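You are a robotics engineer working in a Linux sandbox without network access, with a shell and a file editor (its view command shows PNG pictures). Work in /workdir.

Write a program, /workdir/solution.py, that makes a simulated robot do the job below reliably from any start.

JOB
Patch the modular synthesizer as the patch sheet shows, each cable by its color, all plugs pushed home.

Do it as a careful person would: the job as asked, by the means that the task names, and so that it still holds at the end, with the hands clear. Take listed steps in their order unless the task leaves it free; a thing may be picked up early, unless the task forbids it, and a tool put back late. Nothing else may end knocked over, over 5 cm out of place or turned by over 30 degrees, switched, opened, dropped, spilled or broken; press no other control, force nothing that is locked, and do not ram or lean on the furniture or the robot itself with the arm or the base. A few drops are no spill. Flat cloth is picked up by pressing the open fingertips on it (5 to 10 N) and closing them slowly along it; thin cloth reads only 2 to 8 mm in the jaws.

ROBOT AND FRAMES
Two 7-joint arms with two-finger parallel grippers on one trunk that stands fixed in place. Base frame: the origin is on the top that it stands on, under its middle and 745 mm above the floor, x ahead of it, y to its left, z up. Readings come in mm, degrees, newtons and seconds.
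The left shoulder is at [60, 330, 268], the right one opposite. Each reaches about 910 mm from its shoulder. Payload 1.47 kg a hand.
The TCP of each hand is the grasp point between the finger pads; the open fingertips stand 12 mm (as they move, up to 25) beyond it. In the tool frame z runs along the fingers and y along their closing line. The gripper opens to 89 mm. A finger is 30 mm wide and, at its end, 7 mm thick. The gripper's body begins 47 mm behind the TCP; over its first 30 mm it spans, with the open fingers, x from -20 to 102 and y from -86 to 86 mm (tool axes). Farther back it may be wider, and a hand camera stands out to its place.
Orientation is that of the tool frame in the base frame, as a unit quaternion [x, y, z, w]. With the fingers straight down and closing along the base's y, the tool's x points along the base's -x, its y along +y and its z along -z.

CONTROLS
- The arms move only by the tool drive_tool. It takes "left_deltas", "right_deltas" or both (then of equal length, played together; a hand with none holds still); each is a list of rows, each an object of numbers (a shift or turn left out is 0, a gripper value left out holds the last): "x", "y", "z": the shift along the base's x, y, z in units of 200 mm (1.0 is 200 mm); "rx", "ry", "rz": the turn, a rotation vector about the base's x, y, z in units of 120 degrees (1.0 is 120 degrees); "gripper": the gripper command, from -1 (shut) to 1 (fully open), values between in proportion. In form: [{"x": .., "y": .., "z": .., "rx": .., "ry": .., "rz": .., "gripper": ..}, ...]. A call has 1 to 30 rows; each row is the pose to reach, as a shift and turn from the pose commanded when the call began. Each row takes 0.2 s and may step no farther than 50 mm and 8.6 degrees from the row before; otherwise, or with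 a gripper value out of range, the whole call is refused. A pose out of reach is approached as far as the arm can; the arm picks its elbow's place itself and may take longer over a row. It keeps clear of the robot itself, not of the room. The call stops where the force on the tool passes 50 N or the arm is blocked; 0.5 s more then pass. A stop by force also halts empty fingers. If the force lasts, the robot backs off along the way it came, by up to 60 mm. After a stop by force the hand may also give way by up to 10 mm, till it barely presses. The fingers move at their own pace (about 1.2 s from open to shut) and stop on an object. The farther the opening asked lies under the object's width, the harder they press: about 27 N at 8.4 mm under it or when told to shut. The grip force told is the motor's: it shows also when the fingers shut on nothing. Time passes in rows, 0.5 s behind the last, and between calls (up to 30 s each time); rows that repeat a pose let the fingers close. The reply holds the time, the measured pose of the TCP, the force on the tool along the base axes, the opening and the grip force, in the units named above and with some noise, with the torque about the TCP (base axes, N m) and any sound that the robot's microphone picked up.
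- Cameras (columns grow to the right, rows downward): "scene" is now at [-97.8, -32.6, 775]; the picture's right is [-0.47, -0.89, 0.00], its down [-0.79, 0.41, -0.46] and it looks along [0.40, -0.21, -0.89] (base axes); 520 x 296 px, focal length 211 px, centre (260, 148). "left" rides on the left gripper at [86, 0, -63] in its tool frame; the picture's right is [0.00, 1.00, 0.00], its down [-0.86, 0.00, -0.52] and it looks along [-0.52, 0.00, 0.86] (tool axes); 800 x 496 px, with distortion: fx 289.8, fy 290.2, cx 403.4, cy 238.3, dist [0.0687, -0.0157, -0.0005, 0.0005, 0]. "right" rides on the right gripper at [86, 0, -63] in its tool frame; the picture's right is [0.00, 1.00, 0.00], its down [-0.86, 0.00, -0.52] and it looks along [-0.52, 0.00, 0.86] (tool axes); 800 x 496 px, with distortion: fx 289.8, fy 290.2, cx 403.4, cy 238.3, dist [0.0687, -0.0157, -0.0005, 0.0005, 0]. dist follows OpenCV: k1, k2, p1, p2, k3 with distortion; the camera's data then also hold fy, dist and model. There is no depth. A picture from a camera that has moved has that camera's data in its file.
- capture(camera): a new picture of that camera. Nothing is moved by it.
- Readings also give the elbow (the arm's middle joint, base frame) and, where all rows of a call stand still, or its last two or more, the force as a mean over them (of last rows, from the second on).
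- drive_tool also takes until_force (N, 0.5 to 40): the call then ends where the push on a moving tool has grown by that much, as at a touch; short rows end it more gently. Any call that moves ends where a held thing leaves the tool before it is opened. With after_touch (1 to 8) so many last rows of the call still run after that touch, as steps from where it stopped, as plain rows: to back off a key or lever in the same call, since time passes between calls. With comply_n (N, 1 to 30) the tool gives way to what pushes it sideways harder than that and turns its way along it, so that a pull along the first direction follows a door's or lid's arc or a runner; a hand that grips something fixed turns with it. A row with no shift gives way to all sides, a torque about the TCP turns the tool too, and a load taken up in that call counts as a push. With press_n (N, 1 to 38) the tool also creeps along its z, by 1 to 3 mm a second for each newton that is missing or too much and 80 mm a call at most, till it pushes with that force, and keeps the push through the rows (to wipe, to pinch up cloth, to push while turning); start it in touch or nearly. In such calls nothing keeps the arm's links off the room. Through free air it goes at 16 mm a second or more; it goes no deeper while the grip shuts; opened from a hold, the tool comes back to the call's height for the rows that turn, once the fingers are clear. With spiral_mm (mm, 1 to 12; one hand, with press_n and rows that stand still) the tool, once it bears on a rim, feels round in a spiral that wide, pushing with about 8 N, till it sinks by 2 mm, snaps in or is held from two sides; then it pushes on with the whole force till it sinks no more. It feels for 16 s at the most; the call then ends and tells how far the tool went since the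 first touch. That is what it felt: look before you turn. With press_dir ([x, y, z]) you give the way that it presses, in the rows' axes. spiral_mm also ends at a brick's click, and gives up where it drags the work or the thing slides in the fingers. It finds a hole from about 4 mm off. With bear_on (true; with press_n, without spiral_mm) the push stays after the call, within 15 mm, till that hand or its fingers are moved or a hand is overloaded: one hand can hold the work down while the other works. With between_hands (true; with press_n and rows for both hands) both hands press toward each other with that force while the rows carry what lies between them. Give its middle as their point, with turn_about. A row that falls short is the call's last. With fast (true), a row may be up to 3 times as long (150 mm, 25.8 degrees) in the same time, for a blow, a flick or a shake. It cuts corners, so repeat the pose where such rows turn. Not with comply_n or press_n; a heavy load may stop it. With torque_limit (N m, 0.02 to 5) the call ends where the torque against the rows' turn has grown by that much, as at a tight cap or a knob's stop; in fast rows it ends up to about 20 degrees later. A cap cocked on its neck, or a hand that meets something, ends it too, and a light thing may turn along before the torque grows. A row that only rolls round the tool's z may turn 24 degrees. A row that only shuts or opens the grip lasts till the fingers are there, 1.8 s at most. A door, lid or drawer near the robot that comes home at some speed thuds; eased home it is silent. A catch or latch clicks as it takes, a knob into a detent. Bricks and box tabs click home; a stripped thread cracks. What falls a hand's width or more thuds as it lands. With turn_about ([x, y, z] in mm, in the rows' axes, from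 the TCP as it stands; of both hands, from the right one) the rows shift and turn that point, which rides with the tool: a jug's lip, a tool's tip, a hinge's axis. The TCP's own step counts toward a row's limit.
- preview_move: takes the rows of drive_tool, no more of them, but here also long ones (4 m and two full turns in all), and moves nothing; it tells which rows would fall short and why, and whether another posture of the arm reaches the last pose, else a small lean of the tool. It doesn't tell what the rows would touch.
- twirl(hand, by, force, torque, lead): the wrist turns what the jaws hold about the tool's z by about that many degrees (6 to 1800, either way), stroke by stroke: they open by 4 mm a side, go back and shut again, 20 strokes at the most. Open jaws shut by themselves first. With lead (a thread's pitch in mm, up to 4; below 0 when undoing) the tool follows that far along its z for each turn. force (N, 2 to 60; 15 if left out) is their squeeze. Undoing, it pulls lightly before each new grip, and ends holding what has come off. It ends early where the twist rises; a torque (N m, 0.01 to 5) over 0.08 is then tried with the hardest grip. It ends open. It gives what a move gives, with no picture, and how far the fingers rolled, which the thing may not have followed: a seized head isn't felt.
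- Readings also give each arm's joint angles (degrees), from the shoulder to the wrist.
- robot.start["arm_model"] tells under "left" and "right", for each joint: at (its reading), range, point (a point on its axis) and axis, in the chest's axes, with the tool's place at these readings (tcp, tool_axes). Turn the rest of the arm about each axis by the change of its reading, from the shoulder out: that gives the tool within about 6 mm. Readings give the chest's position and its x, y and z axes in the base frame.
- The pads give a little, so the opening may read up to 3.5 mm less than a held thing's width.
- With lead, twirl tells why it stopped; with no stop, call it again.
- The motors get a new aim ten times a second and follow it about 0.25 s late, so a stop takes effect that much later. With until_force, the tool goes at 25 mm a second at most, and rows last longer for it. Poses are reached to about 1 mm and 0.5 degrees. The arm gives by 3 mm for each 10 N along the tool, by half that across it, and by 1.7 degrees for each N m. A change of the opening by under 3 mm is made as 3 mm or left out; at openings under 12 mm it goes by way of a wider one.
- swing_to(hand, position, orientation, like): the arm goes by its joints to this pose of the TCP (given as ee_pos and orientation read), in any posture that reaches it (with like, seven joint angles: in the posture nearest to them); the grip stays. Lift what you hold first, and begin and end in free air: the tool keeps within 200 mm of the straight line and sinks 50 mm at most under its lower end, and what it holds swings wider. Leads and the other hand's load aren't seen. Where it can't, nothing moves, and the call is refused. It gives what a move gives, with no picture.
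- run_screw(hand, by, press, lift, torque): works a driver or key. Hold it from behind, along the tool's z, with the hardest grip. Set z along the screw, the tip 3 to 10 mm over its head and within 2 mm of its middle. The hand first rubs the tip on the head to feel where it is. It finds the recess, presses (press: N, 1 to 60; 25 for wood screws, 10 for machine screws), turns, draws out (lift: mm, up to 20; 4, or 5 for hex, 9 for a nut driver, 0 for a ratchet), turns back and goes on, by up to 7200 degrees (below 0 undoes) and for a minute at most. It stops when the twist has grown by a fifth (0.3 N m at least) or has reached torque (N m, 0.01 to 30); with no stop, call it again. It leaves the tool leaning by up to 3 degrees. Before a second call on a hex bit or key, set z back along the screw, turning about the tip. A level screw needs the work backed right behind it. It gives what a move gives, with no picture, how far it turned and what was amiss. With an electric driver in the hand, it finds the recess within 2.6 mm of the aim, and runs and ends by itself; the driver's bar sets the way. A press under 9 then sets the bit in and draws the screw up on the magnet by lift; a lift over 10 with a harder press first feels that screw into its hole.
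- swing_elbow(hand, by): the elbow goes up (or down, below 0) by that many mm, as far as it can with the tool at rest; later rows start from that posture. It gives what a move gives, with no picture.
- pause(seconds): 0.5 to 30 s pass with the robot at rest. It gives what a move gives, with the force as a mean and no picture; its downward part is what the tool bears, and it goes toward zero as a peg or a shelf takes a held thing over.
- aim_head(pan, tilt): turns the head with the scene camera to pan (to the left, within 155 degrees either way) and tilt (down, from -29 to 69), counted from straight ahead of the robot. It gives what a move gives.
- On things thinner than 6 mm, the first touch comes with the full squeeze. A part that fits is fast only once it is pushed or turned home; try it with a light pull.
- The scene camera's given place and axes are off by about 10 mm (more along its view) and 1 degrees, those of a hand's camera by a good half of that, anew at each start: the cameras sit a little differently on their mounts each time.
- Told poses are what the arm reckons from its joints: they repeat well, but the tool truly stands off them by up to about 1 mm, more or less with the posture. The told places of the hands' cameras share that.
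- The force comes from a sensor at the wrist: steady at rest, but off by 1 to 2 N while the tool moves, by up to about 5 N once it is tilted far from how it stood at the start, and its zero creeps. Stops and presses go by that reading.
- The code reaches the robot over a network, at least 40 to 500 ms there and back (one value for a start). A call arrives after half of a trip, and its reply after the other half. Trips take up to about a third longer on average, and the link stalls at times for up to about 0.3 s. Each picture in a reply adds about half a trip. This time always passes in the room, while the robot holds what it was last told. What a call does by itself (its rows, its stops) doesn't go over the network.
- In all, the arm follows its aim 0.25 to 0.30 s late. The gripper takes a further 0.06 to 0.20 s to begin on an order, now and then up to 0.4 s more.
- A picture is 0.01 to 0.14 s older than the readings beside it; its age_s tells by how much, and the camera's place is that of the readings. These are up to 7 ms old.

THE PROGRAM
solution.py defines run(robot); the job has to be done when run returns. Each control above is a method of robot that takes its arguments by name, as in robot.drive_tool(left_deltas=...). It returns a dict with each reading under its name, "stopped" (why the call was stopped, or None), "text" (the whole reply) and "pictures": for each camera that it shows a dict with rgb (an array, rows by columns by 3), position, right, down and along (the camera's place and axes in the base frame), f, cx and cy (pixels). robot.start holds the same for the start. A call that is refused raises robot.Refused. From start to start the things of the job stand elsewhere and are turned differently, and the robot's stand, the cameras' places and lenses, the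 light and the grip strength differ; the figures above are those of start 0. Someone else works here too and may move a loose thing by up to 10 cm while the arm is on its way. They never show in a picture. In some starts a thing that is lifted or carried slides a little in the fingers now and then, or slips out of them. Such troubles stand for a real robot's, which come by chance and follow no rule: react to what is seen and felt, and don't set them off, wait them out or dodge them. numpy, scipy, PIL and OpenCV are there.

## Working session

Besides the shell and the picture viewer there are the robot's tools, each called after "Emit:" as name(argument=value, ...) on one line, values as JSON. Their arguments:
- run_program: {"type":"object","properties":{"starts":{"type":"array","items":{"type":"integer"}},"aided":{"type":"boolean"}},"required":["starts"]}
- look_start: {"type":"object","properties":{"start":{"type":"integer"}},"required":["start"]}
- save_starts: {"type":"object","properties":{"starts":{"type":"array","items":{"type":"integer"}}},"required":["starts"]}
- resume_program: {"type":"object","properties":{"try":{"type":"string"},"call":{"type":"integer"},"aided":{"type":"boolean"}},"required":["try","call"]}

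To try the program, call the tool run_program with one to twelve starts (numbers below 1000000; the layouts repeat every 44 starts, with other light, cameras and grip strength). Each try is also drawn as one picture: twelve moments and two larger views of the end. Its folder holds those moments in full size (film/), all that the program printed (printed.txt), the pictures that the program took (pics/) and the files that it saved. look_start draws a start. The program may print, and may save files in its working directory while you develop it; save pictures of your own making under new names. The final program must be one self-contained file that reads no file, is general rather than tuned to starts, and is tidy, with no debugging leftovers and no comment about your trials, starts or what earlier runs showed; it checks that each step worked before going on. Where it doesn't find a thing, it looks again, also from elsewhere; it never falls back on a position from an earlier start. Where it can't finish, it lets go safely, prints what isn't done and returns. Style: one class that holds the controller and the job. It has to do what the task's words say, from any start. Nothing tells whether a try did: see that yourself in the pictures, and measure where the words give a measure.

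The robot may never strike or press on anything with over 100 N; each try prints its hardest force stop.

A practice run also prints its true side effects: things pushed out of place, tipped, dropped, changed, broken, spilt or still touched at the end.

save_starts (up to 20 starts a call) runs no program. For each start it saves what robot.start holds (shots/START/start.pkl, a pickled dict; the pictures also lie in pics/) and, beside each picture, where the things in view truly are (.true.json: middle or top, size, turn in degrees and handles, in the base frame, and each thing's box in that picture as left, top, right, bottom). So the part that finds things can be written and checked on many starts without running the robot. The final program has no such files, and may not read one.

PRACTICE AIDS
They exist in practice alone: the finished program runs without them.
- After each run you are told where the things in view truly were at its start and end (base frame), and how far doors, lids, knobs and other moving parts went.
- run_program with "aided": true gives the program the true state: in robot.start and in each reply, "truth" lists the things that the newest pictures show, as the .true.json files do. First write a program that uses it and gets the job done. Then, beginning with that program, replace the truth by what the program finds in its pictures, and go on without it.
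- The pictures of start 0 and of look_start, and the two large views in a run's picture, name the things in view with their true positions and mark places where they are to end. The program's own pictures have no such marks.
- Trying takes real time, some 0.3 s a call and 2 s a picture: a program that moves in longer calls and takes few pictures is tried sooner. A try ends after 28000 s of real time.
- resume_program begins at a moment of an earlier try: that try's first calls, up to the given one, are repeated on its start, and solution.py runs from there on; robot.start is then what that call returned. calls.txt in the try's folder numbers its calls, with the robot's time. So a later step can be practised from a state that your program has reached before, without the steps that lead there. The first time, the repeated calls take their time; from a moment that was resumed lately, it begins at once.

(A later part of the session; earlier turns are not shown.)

```bash
cd /workdir && wc -l dev/core.py dev/log.py && sed -n 1,420p dev/core.py
```

```text
 1240 dev/core.py
   72 dev/log.py
 1312 total
"""Patch a modular synthesizer as its patch sheet shows.

The left hand's camera reads the sheet; the right hand does the rest. It takes a plug
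with the fingers leaning far over, so that the plug can be stood upright, lifts the cable
till it hangs free, and lays the other plug down where that one can be taken in turn.
Both pins are first set lightly into their jacks, so that the first can be drawn out
again if the second is out of reach; then each plug is pushed home by its boot.

Lengths are in mm, angles in degrees. A hand's pose is (x, y, z, yaw, tilt, roll): yaw
is the bearing of its camera side, and tilt leans the wrist toward that side. A plug is
given by the middle of its barrel's front face and by its axis toward the tip.
"""
from collections import Counter, namedtuple
from itertools import product
from types import SimpleNamespace

import cv2
import numpy as np
from scipy.optimize import least_squares
from scipy.spatial.transform import Rotation

UP = np.array([0.0, 0.0, 1.0])

# The panel, from the middle of its long row of jacks: x toward the knobs, y to the left.
JACK_NAMES = ("CLOCK GATE", "CLOCK RESET", "WOBBLE SINE", "WOBBLE SQUARE", "OSCILLATOR PITCH",
              "OSCILLATOR RAMP", "FILTER IN", "FILTER OUT", "ENVELOPE GATE", "ENVELOPE OUT",
              "AMPLIFIER IN", "AMPLIFIER OUT", "OSCILLATOR PULSE", "FILTER SWEEP",
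              "AMPLIFIER LEVEL")
JACKS = np.array([(176 - 32 * k) * 1j for k in range(12)] + [-44 + 32j, -44 - 32j, -44 - 160j])
KNOBS = 52 + 1j * np.arange(-160, 161, 64)
CASE_FRONT, CASE_BACK, CASE_SIDE, PANEL_SIDE = -80, 95, 204, 192
BOARD_FRONT, BOARD_BACK, BOARD_RIGHT, BOARD_LEFT = -102, 167, -367, 433
BOARD_Z, PANEL_Z, CHEEK_Z, KNOB_Z = 9.0, 54.8, 58.0, 67.0
SHEET_LEAN = 30.0

# A plug and its cable.
PIN, BARREL, BOOT, RADIUS = 14.0, 26.0, 10.0, 5.0
PIN_RADIUS, CABLE = 1.75, 340.0
UNSEATED = 5.0
# Per colour: lowest and highest hue, and the saturation at which it counts half.
COLOURS = {"red": (-22, 8, 0.42), "yellow": (42, 68, 0.5), "green": (105, 175, 0.35),
           "blue": (203, 238, 0.48), "pink": (-85, -24, 0.28)}

# The hand.
FULL_OPENING, PLUG_OPENING = 88.7, 19.0
PAD_HALF_WIDTH, PAD_END = 16.0, 25.0
WRIST_BACK, WRIST_ASIDE, WRIST_NEAREST = 247.0, 76.0, 150.0
TRAVEL_Z, HANG_Z = 185.0, 505.0

# A grasp: the angle between the fingers and the plug, the TCP's way behind the barrel's
# front, by how much the closing jaws turn the plug, and whether the camera is on the
# cable's side.
Grasp = namedtuple("Grasp", "lean back skew flip", defaults=(0, False))
PATCHING_GRASPS = ([Grasp(30, 30), Grasp(40, 29)]
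                   + [Grasp(*how, skew) for how in ((30, 30), (40, 29)) for skew in (16, -16)]
                   + [Grasp(48, 26, skew) for skew in (0, 16, -16)])
CARRYING_GRASPS = [Grasp(lean, 14, 0, flip) for lean in (90, 70, 110) for flip in (False, True)]


def unit(vector):
    return vector / np.linalg.norm(vector, axis=-1, keepdims=True)


def wrap(angle):
    return (angle + 180) % 360 - 180


def bearing(vector):
    return np.degrees(np.arctan2(vector[1], vector[0]))


def turn(yaw, tilt=0.0, roll=0.0):
    return Rotation.from_euler("ZYX", [yaw, tilt, roll], degrees=True).as_matrix()


def tool_axes(pose):
    return turn(*pose[3:]) * [1, -1, -1]


def make_pose(point, yaw, tilt):
    return np.array([*point, yaw, tilt, 0.0])


def raised(pose, by):
    return pose + [0, 0, by, 0, 0, 0]


def plane(origin, yaw=0.0, tilt=0.0):
    return SimpleNamespace(origin=np.array(origin, float), axes=turn(yaw, tilt), yaw=yaw)


def on_plane(frame, spots, height=0.0):
    """Points in space for spots (x + iy) of a plane."""
    spots = np.asarray(spots)
    local = np.stack([spots.real, spots.imag, np.full(spots.shape, height)], -1)
    return frame.origin + local @ frame.axes.T


def in_plane(frame, points):
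    local = (points - frame.origin) @ frame.axes
    return local[..., 0] + 1j * local[..., 1]


def lattice(half_x, half_y, step):
    return (np.arange(-half_x, half_x + step / 2, step)[:, None]
            + 1j * np.arange(-half_y, half_y + step / 2, step))


def barrel_middle(plug):
    return plug.front - BARREL / 2 * plug.axis


def boot_end(plug):
    return plug.front - (BARREL + BOOT) * plug.axis


def pitch(plug):
    return np.degrees(np.arcsin(-plug.axis[2]))


def swung(plug, yaw, tilt=0.0):
    """The plug turned about the middle of its barrel."""
    axis = turn(bearing(plug.axis) + yaw, pitch(plug) + tilt)[:, 0]
    return SimpleNamespace(**{**vars(plug), "front": barrel_middle(plug) + BARREL / 2 * axis, "axis": axis})


def underside(plug):
    """The height of the plug's lowest point."""
    return min(plug.front[2] + min(0, -BARREL * plug.axis[2]) - RADIUS * np.hypot(*plug.axis[:2]),
               plug.front[2] + PIN * plug.axis[2] - PIN_RADIUS)


def pad_reach(angle):
    """How far the pads reach from the TCP in a direction at that angle to the fingers."""
    return PAD_END * abs(np.cos(np.radians(angle))) + PAD_HALF_WIDTH * abs(np.sin(np.radians(angle)))


def drawn_round(way, side):
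    """How a plug ends up whose cable is laid out that way and then to that side.

    Gives the shift from where its tip was set down to its barrel's middle, and its cable's way.
    """
    return way * (11 + 14j * side), way * np.exp(1j * np.radians(18 * side))


def hand_shell(opening):
    """Points on the outside of the gripper and its camera, in the tool frame."""
    inner = opening / 2
    boxes = [(-16, 16, inner, inner + 7, -15, PAD_END), (-10, 10, inner, inner + 12, -15, 10),
             (-8, 8, inner, inner + 20, -25, -15), (-8, 8, inner, inner + 36, -35, -26),
             (-8, 8, inner, inner + 53, -60, -37), (-18, 30, 0, 52, -110, -50),
             (-38, 38, 0, 45, -200, -140), (-58, -18, 0, 15, -130, -85),
             (74, 96, 0, 20, -105, -71), (96, 112, 0, 20, -105, -88)]
    half = np.concatenate([
        np.stack(np.meshgrid(*[np.linspace(low, high, 2 + int((high - low) // 9))
                               for low, high in np.reshape(box, (3, 2))]), -1).reshape(-1, 3)
        for box in boxes])
    return np.concatenate([half, half * [1, -1, 1]])


def project(view, points):
    local = (points - view.place) @ view.axes
    depth = np.maximum(local[..., 2], 1e-3)
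    x, y = local[..., 0] / depth, local[..., 1] / depth
    k1, k2, p1, p2, k3 = view.dist
    r = np.minimum(x * x + y * y, 3.0)
    gain = 1 + r * (k1 + r * (k2 + r * k3))
    xy = np.clip(x * y, -2, 2)
    bent = np.stack([x * gain + 2 * p1 * xy + p2 * (r + 2 * np.minimum(x * x, r)),
                     y * gain + 2 * p2 * xy + p1 * (r + 2 * np.minimum(y * y, r))], -1)
    return np.clip(bent * view.focal + view.centre, -9999, 9999)


def sample(view, image, points):
    """The image's values at a 2-D array of points; NaN where they aren't in view."""
    return cv2.remap(image, project(view, points).astype(np.float32), None, cv2.INTER_LINEAR,
                     borderMode=cv2.BORDER_CONSTANT, borderValue=(np.nan,) * 3)


def stain(view, colour):
    """How much each pixel is of that colour (0 to 1); NaN behind the fingers."""
    if colour not in view.stains:
        balanced = cv2.GaussianBlur(view.rgb / view.white.astype(np.float32), (0, 0), 0.6)
        hue, saturation, value = cv2.split(cv2.cvtColor(balanced, cv2.COLOR_RGB2HSV))
        low, high, half = COLOURS[colour]
        inside = (high - low) / 2 - abs(wrap(hue - (low + high) / 2))
        share = (np.clip(0.5 + inside / 4, 0, 1) * np.clip(0.5 + (saturation - half) / 0.3, 0, 1)
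                 * np.clip((saturation * value - 8) / 10, 0, 1))
        strength = share * saturation * value
        share *= np.clip(2.2 * strength / (cv2.dilate(strength, np.ones((5, 5))) + 1e-3) - 0.55, 0, 1)
        view.stains[colour] = np.where(view.hidden, np.nan, share).astype(np.float32)
    return view.stains[colour]


def vividness(view, but=None):
    """Where the view shows any strong colour but the one given; NaN behind the fingers."""
    balanced = cv2.GaussianBlur(view.rgb / view.white.astype(np.float32), (0, 0), 0.6)
    vivid = np.ptp(balanced, axis=2) / (balanced.max(2) + 30) > 0.27
    if but:
        vivid &= cv2.dilate(np.nan_to_num(stain(view, but)), np.ones((5, 5))) < 0.3
    return np.where(view.hidden, np.nan, vivid).astype(np.float32)


def peaks(score, spots, floor, apart):
    """The spots of the score's local maxima, between the lattice's points."""
    def between(before, here, after):
        return (before - after) / (2 * (before - 2 * here + after) - 1e-9)

    top = (score == cv2.dilate(score, np.ones((apart, apart)))) & (score > floor)
    step = (spots[1, 0] - spots[0, 0]).real
    return np.array([spots[i, j] + step * (between(*score[i - 1:i + 2, j])
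                                           + 1j * between(*score[i, j - 1:j + 2]))
                     for i, j in np.argwhere(top[1:-1, 1:-1]) + 1], complex)


def find_rings(view, frame, spots):
    """Empty jacks: flat rings with a dark hole."""
    step = (spots[1, 0] - spots[0, 0]).real
    radius = abs(lattice(8.0, 8.0, step))
    inside = (radius < 8.3).astype(np.float32)
    blur = np.clip(0.8 * np.linalg.norm(frame.origin - view.place) / view.focal[0], 0.35, 0.8)
    shapes = [inside] + [cv2.GaussianBlur((radius < r) * 1.0, (0, 0), blur / step) * inside
                         for r in (6.0, 2.1)]
    basis, upper = np.linalg.qr(np.reshape(shapes, (3, -1)).T)
    basis = (basis * np.sign(np.diag(upper))).T.reshape(3, *radius.shape).astype(np.float32)
    image = np.nan_to_num(sample(view, view.rgb.mean(2), on_plane(frame, spots)) - 100)
    level, ring, hole = (cv2.filter2D(image, -1, kernel) for kernel in basis)
    spread = abs(cv2.filter2D(image * image, -1, inside) - level ** 2) + 4 * inside.sum()
    explained = (ring ** 2 + hole ** 2) / spread * (hole < -0.1 * abs(ring))
    return peaks(explained, spots, 0.6, len(radius) // 2)


def find_dots(view, frame, spots):
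    """The coloured dots of the sheet's diagram."""
    radius = abs(lattice(13.0, 13.0, (spots[1, 0] - spots[0, 0]).real))
    disc, around = radius < 6, (radius > 10) & (radius < 13)
    saturation = np.ptp(view.rgb, axis=2) / (view.rgb.max(2) + 20)
    image = np.nan_to_num(sample(view, saturation, on_plane(frame, spots)))
    score = cv2.filter2D(image, -1, (disc / disc.sum() - around / around.sum()).astype(np.float32))
    return peaks(score, spots, 0.13, len(radius))


def match_layout(view, frame, marks, slack, within):
    """Lay the panel's pattern of jacks and stripes over marks seen in a plane.

    Its scale may be off by the slack, and its middle lies within that way of the origin.
    The layout is `gain * JACKS + shift`; `found` maps jacks to their marks.
    """
    first, second = np.triu_indices(len(marks), 1)
    one, other = np.nonzero(abs(JACKS[:, None] - JACKS) > 60)
    gain = (marks[first] - marks[second])[:, None] / (JACKS[one] - JACKS[other])
    shift = marks[first][:, None] - gain * JACKS[one]
    likely = (abs(np.log(abs(gain))) < slack) & (abs(np.angle(gain)) < 0.6) & (abs(shift) < within)
    gain, shift = gain[likely][:20000, None], shift[likely][:20000, None]
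    if not len(gain):
        return None
    gaps = abs((gain * JACKS + shift)[..., None] - marks)
    hits = np.clip(1.5 - gaps.min(2) / 4, 0, 1).sum(1)
    seams = (np.arange(-60, 80, 20)[:, None] + 1j * np.arange(128, -129, -64)).ravel()
    shade = np.log(view.rgb.mean(2) + 10)
    left, right = (sample(view, shade, on_plane(frame, gain * (seams + side) + shift))
                   for side in (7j, -7j))
    contrast = (right - left) * np.tile([2, -2, 2, -2, 2], 7)
    stripes = np.nan_to_num(np.clip(contrast, -1, 1)).mean(1)
    best = (hits + 8 * stripes).argmax()
    found = {k: marks[gap.argmin()] for k, gap in enumerate(gaps[best]) if gap.min() < 5}
    if len(found) < 4 or stripes[best] < 0.3:
        return None
    gain, shift = np.polyfit(JACKS[list(found)], list(found.values()), 1)
    return SimpleNamespace(gain=gain, shift=shift, found=found, frame=frame,
                           score=hits[best] + 8 * stripes[best])


def colour_cast(view, layout):
    """The colour of the light modules, which stands for white."""
    spots = lattice(12, 24, 4).ravel() + 26 + 1j * np.array([[96], [-32], [-160]])
    points = on_plane(layout.frame, layout.gain * spots + layout.shift)
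    colours = sample(view, view.rgb, points).reshape(-1, 3)
    colours = colours[np.isfinite(colours).all(1)] + 1
    return np.median(colours / colours.mean(1, keepdims=True), 0)


def outline_gap(view, pixels, front, axis, with_cable):
    """How far the pixels lie outside the plug's outline."""
    across = unit(np.cross(axis, front - view.place))
    angles = np.linspace(0, 2 * np.pi, 12, endpoint=False)[:, None]
    ring = np.cos(angles) * across + np.sin(angles) * np.cross(axis, across)
    parts = [((0, RADIUS), (BARREL, RADIUS)), ((BARREL, 4.0), (BARREL + BOOT, 2.7))]
    if with_cable:
        parts.append(((BARREL + BOOT, 2.0), (BARREL + BOOT + 12, 2.0)))
    gaps = []
    for part in parts:
        corners = project(view, np.concatenate([front - back * axis + r * ring for back, r in part]))
        hull = corners[cv2.convexHull(corners.astype(np.float32), returnPoints=False)[:, 0]]
        edges = np.roll(hull, -1, 0) - hull
        normals = edges[:, ::-1] * [1, -1] / (np.linalg.norm(edges, axis=1, keepdims=True) + 1e-9)
        gaps.append((pixels @ normals.T - (hull * normals).sum(1)).max(1))
    return np.min(gaps, 0)


def plug_window(view, colour, front, axis, margin):
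    """The visible pixels on and round a plug, their stain, and the plug's visible share."""
    ends = project(view, np.array([front, front - (BARREL + BOOT) * axis]))
    scale = view.focal[0] / np.linalg.norm(front - view.place)
    reach = min((RADIUS + margin) * scale * 1.6, 80)
    image = stain(view, colour)
    if (ends < 0).any() or (ends >= image.shape[::-1]).any():
        return None
    low = np.maximum(ends.min(0) - reach, 0).astype(int)
    high = np.minimum(ends.max(0) + reach, image.shape[::-1]).astype(int)
    pixels = np.stack(np.meshgrid(*map(np.arange, low, high)), -1).reshape(-1, 2)
    values = image[pixels[:, 1], pixels[:, 0]]
    gap = outline_gap(view, pixels, front, axis, False)
    behind = (pixels - ends[1]) @ unit(ends[1] - ends[0] + 1e-6) > 0
    keep = (gap < margin * scale) & np.isfinite(values) & ~(behind & (gap > 0))
    if keep[gap < 0].sum() < max(0.7 * (gap < 0).sum(), 20):
        return None
    return SimpleNamespace(view=view, pixels=pixels[keep], values=values[keep], gap=gap[keep])


def fit_plug(views, colour, front, axis, sigma, upward=UP):
    """Fit the plug's outline to its colour in the views.

    `sigma` tells how far it may be off: along, aside, upward, and its axis aside and upward.
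    """
    aside = unit(np.cross(upward, axis))
    basis = np.array([axis, aside, np.cross(axis, aside)])

    def posed(change):
        return front + change[:3] @ basis, unit(axis + np.radians(change[3:]) @ basis[1:])

    def misfit(change, windows, softness):
        gaps = [outline_gap(w.view, w.pixels, *posed(change), True) for w in windows]
        return np.concatenate([0.3 * (0.5 - 0.5 * np.tanh(gap / softness) - w.values)
                               for gap, w in zip(gaps, windows)] + [change / sigma])

    def windows_at(change, margin):
        return [w for view in views if (w := plug_window(view, colour, *posed(change), margin))]

    change = np.zeros(5)
    for margin, softness in ((9, 2.5), (4, 1.2)):
        change = change + least_squares(
            lambda step, *args: misfit(change + step - 1, *args), np.ones(5), diff_step=0.02,
            args=(windows_at(change, margin), softness), max_nfev=12, xtol=3e-3).x - 1
    qualities = [w.values[w.gap < -0.7].mean() - w.values[w.gap > 1].mean()
                 for w in windows_at(change, 3.5) if (w.gap < -0.7).any() and (w.gap > 1).any()]
    front, axis = posed(change)
    return SimpleNamespace(colour=colour, front=front, axis=axis, views=len(qualities),
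                           quality=np.mean(qualities) if qualities else 0.0, change=change)


def plug_guesses(views, colour, middle):
    """Where the views agree on something of a lying plug's colour and shape; best first."""
    spots, patch = lattice(210, 330, 1.5), lattice(30, 30, 1.5)
    kernels = []
    for yaw in range(0, 360, 15):
        local = patch * np.exp(-1j * np.radians(yaw))
        back, aside = 14 - local.real, abs(local.imag)
        radius = np.interp(back, [-1, 0, BARREL, BARREL + 1, BARREL + BOOT, 42], [0, 5, 5, 4, 2.5, 2])
        inside = (aside < radius) & (back < 42)
        around = ~inside & (aside < radius + 5) & (back > -7) & (back < BARREL + BOOT)
        kernels.append((yaw, (inside / inside.sum() - around / around.sum()).astype(np.float32)))
    guesses = []
    for height in (RADIUS, BOARD_Z + RADIUS, 25, 36, 48, PANEL_Z + RADIUS):
        level = plane([*middle[:2], height])
        layers = np.array([sample(view, stain(view, colour), on_plane(level, spots)) for view in views])
        seen = np.isfinite(layers).sum(0)
        image = (np.nansum(layers, 0) / np.maximum(seen, 2)).astype(np.float32)
        scores = np.array([cv2.filter2D(image, -1, kernel) for _, kernel in kernels])
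        score = scores.max(0)
        for i, j in np.argwhere((score == cv2.dilate(score, np.ones((7, 7)))) & (score > 0.36)):
            axis = turn(kernels[scores[:, i, j].argmax()][0])[:, 0]
            guesses.append((score[i, j], on_plane(level, spots[i, j]) + 14 * axis, axis))
    return [guess[1:] for guess in sorted(guesses, key=lambda guess: -guess[0])]


class Patcher:
    """Drives the robot through the job. A step that goes wrong raises RuntimeError."""

    def __init__(self, robot):
        self.robot = robot
        self.reading = robot.start
        self.yaw = {"left": -180.0, "right": -180.0}
        self.shoulder = (np.array(robot.start["chest position"])
                         + robot.start["arm_model"]["right"]["point"][0])
        self.mount = {"left": np.zeros(6), "right": np.zeros(6)}
        self.white = {"left": np.ones(3), "right": np.ones(3)}
        self.shell = hand_shell(PLUG_OPENING)
        self.sheet = None
        self.panel = None
        self.patch = {}
        self.plugged = {}
        self.snapped = set()
        self.home = set()
        self.vain_pushes = Counter()
        self.last_seen = {}
        self.missed = []
        self.poor_stations = []
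        self.held = None

    # ---- the arms

    def pose(self, hand="right"):
        axes = Rotation.from_quat(self.reading[hand + "_orientation"]).as_matrix()
        angles = Rotation.from_matrix(axes * [1, -1, -1]).as_euler("ZYX", degrees=True)
        angles[0] = self.yaw[hand] + wrap(angles[0] - self.yaw[hand])
        return np.array([*self.reading[hand + "_ee_pos"], *angles])

    def force(self):
        return np.array(self.reading["right_contact_force"])

    def drive(self, rows, hand="right", **options):
        self.reading = self.robot.drive_tool(**{hand + "_deltas": rows}, **options)
        return self.reading

    def rows(self, poses, hand="right"):
        here = self.pose(hand)
        rows, twist = [], np.zeros(3)
        for pose in poses:
            short = Rotation.from_matrix(tool_axes(pose) @ tool_axes(here).T).as_rotvec(degrees=True)
```

```bash
cd /workdir && sed -n 420,860p dev/core.py
```

```text
            short = Rotation.from_matrix(tool_axes(pose) @ tool_axes(here).T).as_rotvec(degrees=True)
            twist = min(short, short - 360 * unit(short + 1e-9), key=lambda way: np.linalg.norm(way - twist))
            values = np.concatenate([(pose[:3] - here[:3]) / 200, twist / 120])
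            rows.append(dict(zip(("x", "y", "z", "rx", "ry", "rz"), values.tolist())))
        return rows

    def path(self, goals, stride, sweep, hand="right"):
        poses = [self.pose(hand)]
        for goal in goals:
            way = goal - poses[-1]
            count = max(np.linalg.norm(way[:3]) / stride, np.linalg.norm(way[3:]) / sweep, 1)
            poses += list(np.linspace(poses[-1], goal, int(np.ceil(count)) + 1)[1:])
        return poses[1:]

    def move(self, *goals, hand="right", stride=40.0, tolerance=4.0, **options):
        """Go through the poses in free air and make sure of having arrived."""
        poses = self.path(goals, stride, 7.5, hand)
        for first in range(0, len(poses), 22):
            leg = poses[first:first + 22]
            start = self.pose(hand)
            stopped = self.drive(self.rows(leg, hand), hand, **options)["stopped"]
            reached = self.reading[hand + "_ee_pos"]
            passed = [start, *leg] if stopped else leg[-1:]
            self.yaw[hand] = min(passed, key=lambda pose: np.linalg.norm(pose[:3] - reached))[3]
            miss = abs(self.pose(hand) - leg[-1]).max()
            if stopped or miss > (tolerance if leg[-1] is poses[-1] else 6):
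                raise RuntimeError(f"the {hand} hand didn't get there ({stopped or 'out of reach'})")

    def feel(self, goal, force, stride=2.0):
        """Go toward the pose till something is touched; tell whether it was."""
        rows = self.rows(self.path([goal], stride, 7.5))
        return bool(self.drive(rows[:30], until_force=force)["stopped"])

    def nudge(self, shift):
        return self.drive(self.rows([self.pose() + [*shift, 0, 0, 0]]))

    def grip(self, opening, hand="right"):
        self.drive([{"gripper": 2 * opening / FULL_OPENING - 1}], hand)

    def reachable(self, *goals):
        reply = self.robot.preview_move(right_deltas=self.rows(self.path(goals, 400, 60)))
        return "fall short" not in reply["text"]

    def wound(self, pose):
        """The pose with its yaw in the wrist's range; None if the arm can hardly take it."""
        wrist = pose[:3] - WRIST_BACK * tool_axes(pose)[:, 2] - self.shoulder
        twist = wrap(pose[3] - bearing(wrist))
        folded = np.hypot(np.hypot(*wrist[:2]) - WRIST_ASIDE, wrist[2]) < WRIST_NEAREST
        if folded or abs(twist) > 172:
            return None
        return make_pose(pose[:3], bearing(wrist) + twist, pose[4])

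    def route(self, goal):
        """Poses that lead up, over the synthesizer with the hand upright, and down to the goal."""
        here = self.pose()
        above_here, above_goal = (make_pose([*pose[:2], max(pose[2], TRAVEL_Z)], *pose[3:5])
                                  for pose in (here, goal))
        if abs(goal[3] - here[3]) < 50 and abs(goal[4] - here[4]) < 50:
            return [above_here, above_goal, goal]
        upright = []
        for pose, share in ((here, 0.3), (goal, 0.7)):
            x, y = here[:2] + share * (goal[:2] - here[:2])
            upright.append(make_pose([max(x, self.shoulder[0] + 205), y, max(goal[2], 230)], pose[3], 0))
        return [above_here, *upright, above_goal, goal]

    def travel(self, goal, **options):
        self.move(*self.route(goal), **options)

    def unwind(self):
        """Bring the arm back to its plain posture if the upper arm has turned far round."""
        joints, pose = self.reading["right_joint angles"], self.pose()
        if abs(joints[2]) > 80:
            heading = bearing(pose[:3] - self.shoulder)
            self.reading = self.robot.swing_to(
                hand="right", position=self.reading["right_ee_pos"],
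                orientation=self.reading["right_orientation"],
                like=[heading, -15, 0, joints[3], 0, joints[5], heading - pose[3]])

    # ---- the cameras

    def look(self, hand="right"):
        picture = self.robot.capture(camera=hand)["pictures"][hand]
        axes = np.column_stack([picture["right"], picture["down"], picture["along"]])
        view = SimpleNamespace(
            rgb=picture["rgb"].astype(np.float32), white=self.white[hand], stains={},
            told=(np.array(picture["position"], float), Rotation.from_matrix(axes).as_matrix()),
            focal=np.array([picture["f"], picture.get("fy", picture["f"])]),
            centre=np.array([picture["cx"], picture["cy"]]), dist=picture.get("dist", np.zeros(5)))
        self.place_camera(view, self.mount[hand])
        view.hidden = self.finger_mask(view, hand)
        return view

    @staticmethod
    def place_camera(view, mount):
        place, axes = view.told
        view.place = place + axes @ mount[:3]
        view.axes = axes @ Rotation.from_rotvec(mount[3:], degrees=True).as_matrix()

    def finger_mask(self, view, hand):
        pose, opening = self.pose(hand), self.reading[hand + "_opening"]
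        inner, end = opening / 2 + 0.5, PAD_END + 1 - 12 * (opening / FULL_OPENING) ** 2
        outline = np.array([(x, inner + aside, z) for x in (-PAD_HALF_WIDTH, PAD_HALF_WIDTH)
                            for aside, z in ((0, end), (10, end), (0, -45), (55, -45))])
        mask = np.zeros(view.rgb.shape[:2], np.uint8)
        for side in (1, -1):
            corners = project(view, pose[:3] + (outline * [1, side, 1]) @ tool_axes(pose).T)
            cv2.fillConvexPoly(mask, cv2.convexHull(np.round(corners).astype(np.int32)), 1)
        return mask > 0

    # ---- finding things

    def read_sheet(self):
        """Read the patch from the sheet's diagram, till two views of it agree."""
        self.move(make_pose([*self.pose("left")[:2], 380], -180, 0), hand="left")
        readings = []
        for x, y, tilt in ((300, -130, 25), (320, -220, 25), (330, -40, 25), (270, -200, 15),
                           (260, 20, 15), (350, -150, 32)):
            self.move(make_pose([x, y, 380], -180, tilt), hand="left", tolerance=40)
            patch = self.read_diagram(self.look("left"))
            if patch and patch in readings:
                self.patch = patch
                break
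            readings.append(patch)
        self.move(make_pose([330, 400, 400], -100, 0), hand="left", tolerance=40)
        if not self.patch:
            raise RuntimeError("the patch sheet can't be read")

    def read_diagram(self, view):
        layouts = []
        for yaw in range(-24, 25, 6):
            frame = plane([565, -220, 156], yaw, SHEET_LEAN - 90)
            marks = find_dots(view, frame, lattice(140, 460, 1.0))
            layouts.append(match_layout(view, frame, marks, 0.3, 400))
        if not any(layouts):
            return None
        layout = max(filter(None, layouts), key=lambda layout: layout.score)
        view.white = colour_cast(view, layout)
        spots = [layout.found.get(k, layout.gain * jack + layout.shift) for k, jack in enumerate(JACKS)]
        discs = on_plane(layout.frame, np.array(spots)[:, None] + lattice(3, 3, 1.5).ravel())
        shares = {colour: sample(view, stain(view, colour), discs).mean(1) for colour in COLOURS}
        patch = {colour: np.flatnonzero(share > 0.45).tolist() for colour, share in shares.items()}
        patch = {colour: jacks for colour, jacks in patch.items() if jacks}
        if not np.isfinite(shares["red"]).all() or any(len(jacks) != 2 for jacks in patch.values()):
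            return None
        middle = view.place + (on_plane(layout.frame, layout.shift) - view.place) / abs(layout.gain)
        self.sheet = plane(middle, layout.frame.yaw)
        return patch

    def sight_panel(self, view):
        """The panel's layout in the view; once known, it is sought less than two modules away."""
        frame, within = (self.panel, 112) if self.panel else (plane([260, -300, PANEL_Z]), 400)
        return match_layout(view, frame, find_rings(view, frame, lattice(190, 210 + within / 2, 0.5)),
                            0.15, within)

    def calibrate(self):
        """Find the panel and, from its jacks seen from three sides, how the camera sits."""
        self.panel = None
        for x, y, yaw in ((275, -400, -90), (300, -300, 0), (280, -520, -90), (300, -150, 0)):
            self.travel(make_pose([x, y, 230], yaw, 0))
            view = self.look()
            layout = self.sight_panel(view)
            if layout and len(layout.found) >= 8:
                break
        else:
            raise RuntimeError("the synthesizer isn't found")
        self.panel = plane(on_plane(layout.frame, layout.shift), np.angle(layout.gain, True))
        self.white["right"] = view.white = colour_cast(view, layout)
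        sightings = [(view, layout)]
        for spot, z, yaw, tilt in ((25 - 60j, 135, -85, 0), (20, 130, 0, 30), (40, 150, 0, 5),
                                   (25 + 60j, 135, 85, 0)):
            point = [max(on_plane(self.panel, spot)[0], 285), on_plane(self.panel, spot)[1], z]
            self.move(make_pose(point, yaw, tilt), tolerance=20)
            view = self.look()
            sightings.append((view, self.sight_panel(view)))
        sightings = [(view, list(layout.found),
                      project(view, on_plane(layout.frame, list(layout.found.values()))))
                     for view, layout in sightings if layout and len(layout.found) >= 6]

        def misfit(guess):
            errors = [guess[4:7] / 7, guess[7:] / 0.6, [(guess[2] - PANEL_Z) / 0.4]]
            for view, jacks, pixels in sightings:
                self.place_camera(view, guess[4:])
                seen = project(view, on_plane(plane(guess[:3], guess[3]), JACKS[jacks]))
                errors.append((seen - pixels).ravel() / 0.5)
            return np.concatenate(errors)

        fit = least_squares(misfit, [*self.panel.origin, self.panel.yaw, *np.zeros(6)], loss="soft_l1")
        if len(sightings) < 3 or np.median(abs(fit.fun)) > 2.5:
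            raise RuntimeError("the views of the synthesizer disagree")
        self.panel, self.mount["right"] = plane(fit.x[:3], fit.x[3]), fit.x[4:]

    def track_panel(self, view):
        """Follow the synthesizer, should it have been moved; tell whether it was."""
        layout = self.sight_panel(view)
        if not layout or len(layout.found) < 5 or layout.score < 11:
            return False
        marks = on_plane(layout.frame, list(layout.found.values()))
        moved = np.median(abs(in_plane(self.panel, marks) - JACKS[list(layout.found)])) > 4
        if moved:
            self.panel = plane(on_plane(self.panel, layout.shift),
                               self.panel.yaw + np.angle(layout.gain, True))
        return moved

    def review(self, views):
        """Note the jacks whose plugs the views show to have come out."""
        for jack, colour in list(self.plugged.items()):
            frame = plane(on_plane(self.panel, JACKS[jack]), self.panel.yaw)
            barrel = frame.origin + np.arange(10, 26, 2)[None, :, None] * UP
            shares = np.array([sample(view, stain(view, colour), barrel).mean() for view in views])
            if np.isfinite(shares).sum() < 2 or np.nanmax(shares) > 0.15:
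                continue
            rings = np.concatenate([find_rings(view, frame, lattice(14, 14, 0.5)) for view in views])
            if jack not in self.home or (abs(rings) < 3).any():
                self.note_empty(jack)

    def note_empty(self, jack):
        del self.plugged[jack]
        self.snapped.discard(jack)
        self.home.discard(jack)

    def vantage(self, aside, z, out=0.0):
        x, y, _ = on_plane(self.panel, 40 + 1j * aside)
        return make_pose([max(x, 280) + out, y, z], 0, 0)

    def look_from(self, poses):
        """Views from the poses, beginning at the nearer end, with the fingers out of the way."""
        if abs(poses[-1][1] - self.pose()[1]) < abs(poses[0][1] - self.pose()[1]):
            poses = poses[::-1]
        views = []
        for pose in poses:
            self.travel(pose, tolerance=15)
            if self.reading["right_opening"] < FULL_OPENING - 10:
                self.grip(FULL_OPENING)
            self.unwind()
            views.append(self.look())
        self.track_panel(min(views, key=lambda view: abs(view.place[1] - self.panel.origin[1])))
        self.review(views)
        return views

    def overview(self):
        """Look over the whole board and note roughly where along it each colour lies."""
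        views = self.look_from([self.vantage(aside, 270) for aside in (-250, 0, 270)])
        spots = lattice(130, 520, 3.0) + 30
        points = on_plane(plane([*self.panel.origin[:2], 25], self.panel.yaw), spots)
        for colour in self.patch:
            thin = [cv2.morphologyEx(np.nan_to_num(sample(view, stain(view, colour), points)),
                                     cv2.MORPH_TOPHAT, np.ones((7, 7))) > 0.5 for view in views]
            along = np.convolve(np.sum(thin, (0, 1)), np.hanning(41), "same")
            self.last_seen[colour] = spots[0, along.argmax()].imag
        return views

    def find_plugs(self, colour, search):
        """Yield the colour's loose plugs, place by place, first where it was last seen."""
        first = self.last_seen[colour]
        others = sorted(range(-330, 421, 150), key=lambda aside: abs(aside - first))
        for aside in [first] + others[:search]:
            aside = np.clip(aside, -370, 370)
            middle = self.vantage(aside, 200, -35 if abs(aside) > 200 else 45)
            views = self.look_from([self.vantage(aside - 65, 185), middle, self.vantage(aside + 65, 185)])
            yield self.pick_out(views, colour)

    def pick_out(self, views, colour):
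        """The loose plugs of the colour that the views show; best first."""
        def in_line(middle, other):
            return any(np.linalg.norm(np.cross(unit(other - view.place), middle - other)) < 7
                       for view in views)

        taken = [on_plane(self.panel, JACKS[jack], height) for jack, other in self.plugged.items()
                 for height in (8, 18, 28) if other == colour]
        fits, tried = [], []
        for front, axis in plug_guesses(views, colour, self.pose()[:3]):
            if len(tried) < 10 and all(np.linalg.norm(front - other) > 8 for other in tried):
                tried.append(front)
                fits.append(fit_plug(views, colour, front, axis, [10, 10, 15, 20, 25]))
        plugs = []
        for plug in sorted(fits, key=lambda plug: -plug.quality - 0.05 * plug.views):
            middle = barrel_middle(plug)
            known = any(in_line(middle, other) or np.linalg.norm(middle - other) < 12 for other in taken)
            if plug.views >= 2 and plug.quality > 0.75 and not known:
                plugs.append(self.settle(views, plug))
                taken += [plug.front - back * plug.axis for back in (4, 13, 22, 31)]
        return plugs[:2]

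    def settle(self, views, plug):
        """The plug as lying flat on what is under it, if the views agree with that."""
        flat = swung(plug, 0, -pitch(plug))
        floor = PANEL_Z if flat.front[2] > 40 else BOARD_Z if flat.front[2] > 9.5 else 0
        if abs(pitch(plug)) > 14 or abs(flat.front[2] - RADIUS - floor) > 4:
            return plug
        flat.front[2] = floor + RADIUS
        flat = fit_plug(views, plug.colour, flat.front, flat.axis, [6, 6, 0.03, 10, 0.1])
        return flat if flat.quality > plug.quality - 0.04 else plug

    # ---- planning

    def ground(self, points, margin, standing):
        """The height of what is under the points, grown by the margin, with plugs in those jacks."""
        spots = in_plane(self.panel, points)
        x, y = spots.real, abs(spots.imag)
        case = (x > CASE_FRONT - margin) & (x < CASE_BACK + margin) & (y < CASE_SIDE + margin)
        height = np.where(case, np.where(y > PANEL_SIDE - margin, CHEEK_Z, PANEL_Z), BOARD_Z)
        height[abs(spots[..., None] - KNOBS).min(-1) < 11 + margin] = KNOB_Z + 2
        for jack in standing:
            gap = abs(spots - JACKS[jack]) - margin
            height[gap < RADIUS] = PANEL_Z + UNSEATED + BARREL
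            height[gap < 3] = PANEL_Z + UNSEATED + BARREL + BOOT + 4
        height[np.hypot(points[..., 0] - 20, points[..., 1]) < 85 + margin] = np.inf
        spots = in_plane(self.sheet, points)
        slope = self.sheet.origin[2] + (spots.real + 25) / np.tan(np.radians(SHEET_LEAN))
        return np.maximum(height, np.where(abs(spots.imag) < 240, np.minimum(slope, 290), 0))

    def is_clear(self, pose, margin, floor, standing):
        """Whether the hand fits there; its fingertips may touch the floor given."""
        points = pose[:3] + self.shell @ tool_axes(pose).T
        ground = self.ground(points, margin, standing)
        return ((points[:, 2] > ground) | (ground < floor + 3)).all()

    def grasp_pose(self, plug, grasp, also=()):
        """The pose in which the pads reach round the plug; None if the hand can't get there."""
        plug = swung(plug, grasp.skew)
        tilt = grasp.lean - 90 + pitch(plug)
        across = turn(bearing(plug.axis), pitch(plug))[:, 2]
        point = plug.front - grasp.back * plug.axis + (pad_reach(90 - grasp.lean) - 8) * across
        point[2] = max(point[2], underside(plug) + pad_reach(tilt))
        pose = self.wound(make_pose(point, bearing(plug.axis) + 180 * grasp.flip,
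                                    -tilt if grasp.flip else tilt))
        if pose is None or tilt < -64:
            return None
        floor = max(underside(plug), BOARD_Z)
        return pose if self.is_clear(pose, 3, floor, [*self.plugged, *also]) else None

    def choose(self, plugs, grasps):
        """A plug and a grasp for it that the arm can make and that hasn't failed twice."""
        def misses(plug):
            return sum(np.linalg.norm(plug.front - front) < 12 for front in self.missed)

        for allowed in (0, 1):
            for grasp in grasps:
                for plug in plugs:
                    pose = self.grasp_pose(plug, grasp) if misses(plug) == allowed else None
                    if pose is not None and self.reachable(*self.route(pose)):
                        return plug, grasp
        return None

    def lying(self, station):
        """The plug as it comes to lie at the station: the cable draws it round toward the jack."""
        shift, way = drawn_round(station.way, np.sign(station.span))
        middle = np.array([*on_plane(self.panel, station.tip + shift)[:2], station.floor + RADIUS])
        axis = -turn(self.panel.yaw + np.angle(way, True))[:, 0]
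        return SimpleNamespace(front=middle + BARREL / 2 * axis, axis=axis)

    def stations(self, views, colour, jacks):
        """Places for the cable's loose plug while the other is in one of the jacks; best first.

        The plug's tip is set down at a spot, and the cable is laid from there in a U that
        starts out in the given way and spans the distance to the jack.
        """
        def room_at(free, shift, way):
            room = cv2.distanceTransform(free.astype(np.uint8), cv2.DIST_L2, 5) * step
            places = (shift + np.array([-22, 0, 22, 45]) * way) / step
            return np.min([np.roll(room, (-round(place.real), -round(place.imag)), (0, 1))
                           for place in places], 0)[::3, ::2].ravel()

        step = 3.0
        spots = lattice(150, 450, step) + 30
        tips = spots[::3, ::2].ravel()
        on_board = ((spots.real > BOARD_FRONT) & (spots.real < BOARD_BACK)
                    & (spots.imag > BOARD_RIGHT) & (spots.imag < BOARD_LEFT))
        colours = [vividness(view, colour) for view in views]
        options = []
        for floor in (BOARD_Z, PANEL_Z):
            points = on_plane(plane([*self.panel.origin[:2], floor + 2], self.panel.yaw), spots)
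            level = (self.ground(points, 0, [*self.plugged, *jacks]) == floor) & on_board
            clutter = np.fmin.reduce([sample(view, image, points) for view, image in zip(views, colours)])
            for way, side in product((1 + 0j, -1 + 0j), (1, -1)):
                to_edge = room_at(level, *drawn_round(way, side))
                to_clutter = room_at(~(level & (clutter > 0.5)), *drawn_round(way, side))
                for jack in jacks:
                    reach = (JACKS[jack] - tips) / way
                    cost = (2 * np.maximum(26 - to_edge, 0) + 2.5 * np.maximum(50 - to_clutter, 0)
                            + 0.6 * np.maximum(abs(side * reach.imag - 145) - 20, 0)
                            + 0.4 * np.maximum(abs(reach.real - 45) - 35, 0) + 30 * (way.real < 0)
                            + sum(0.7 * np.maximum(30 - abs(tips - poor), 0) for poor in self.poor_stations))
                    good = (to_edge > 12) & (abs(side * reach.imag - 170) < 70)
                    options += [SimpleNamespace(tip=tips[k], way=way, span=reach[k].imag, floor=floor,
                                                jack=jack, cost=cost[k]) for k in np.flatnonzero(good)]
        return sorted(options, key=lambda station: station.cost)

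    def laying_poses(self, station, offset):
        """The hand's way while it lays the cable, whose lower tip hangs at that offset."""
        touch = station.floor - offset[2]
        legs = ((0, HANG_Z), (0, touch + 25), (0, touch), (140, touch - 155),
                (140 + 1j * (station.span - 45 * np.sign(station.span)), max(station.floor + 145, TRAVEL_Z)))
        return [make_pose([*(on_plane(self.panel, station.tip + leg * station.way) - offset)[:2], z],
                          self.panel.yaw, 0) for leg, z in legs]

    def plan_station(self, views, colour, jacks):
        """The best station at which the plug can be taken even if it comes to lie a little off."""
        def risk(station):
            poses = self.laying_poses(station, np.array([-50, 0, -370]))
            if not all(self.is_clear(pose, 10, 0, self.plugged) for pose in poses):
                return np.inf
            plug = self.lying(station)
            strays = [swung(plug, yaw) for yaw in (0, 0, 10, -10, 20, -20)]
            strays += [SimpleNamespace(front=plug.front + [x, y, 0], axis=plug.axis)
                       for x, y in ((12, 0), (-12, 0), (0, 15), (0, -15))]
            ranks = [next((rank for rank, grasp in enumerate(PATCHING_GRASPS)
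                           if self.grasp_pose(stray, grasp, [station.jack]) is not None), 30)
                     for stray in strays]
            return 0.8 * sum(ranks)

        best, tried = SimpleNamespace(tip=None, cost=300), []
        for station in self.stations(views, colour, jacks):
            if station.cost > best.cost or len(tried) > 150:
                break
            if all(abs(station.tip - other.tip) > 10 or station.jack != other.jack for other in tried):
                tried.append(station)
                station.cost += risk(station)
                best = min(best, station, key=lambda option: option.cost)
        return best

    def upright_pose(self, point, yaw):
        """The pose that holds the plug upright with its barrel's front at the point."""
        pose = make_pose(point, yaw, np.degrees(np.arctan2(self.held.axis[0], self.held.axis[2])))
        pose[:3] -= tool_axes(pose) @ self.held.front
        return pose

    def clear_pose(self, jack, pose_at):
        """Of the poses for working at the jack, given by their yaw, one clear of the other plugs."""
        others = set(self.plugged) - {jack}
        for margin in (5, 2, -2):
            for yaw in self.panel.yaw + np.array([0, 15, -15, 30, -30, 45, -45]):
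                pose = pose_at(yaw)
                if self.wound(pose) is not None and self.is_clear(pose, margin, PANEL_Z, others):
                    return pose
        return pose_at(self.panel.yaw)

    # ---- handling

    def take(self, plug, grasp):
        """Look at the plug from close by, lower the fingertips round it and shut them."""
```

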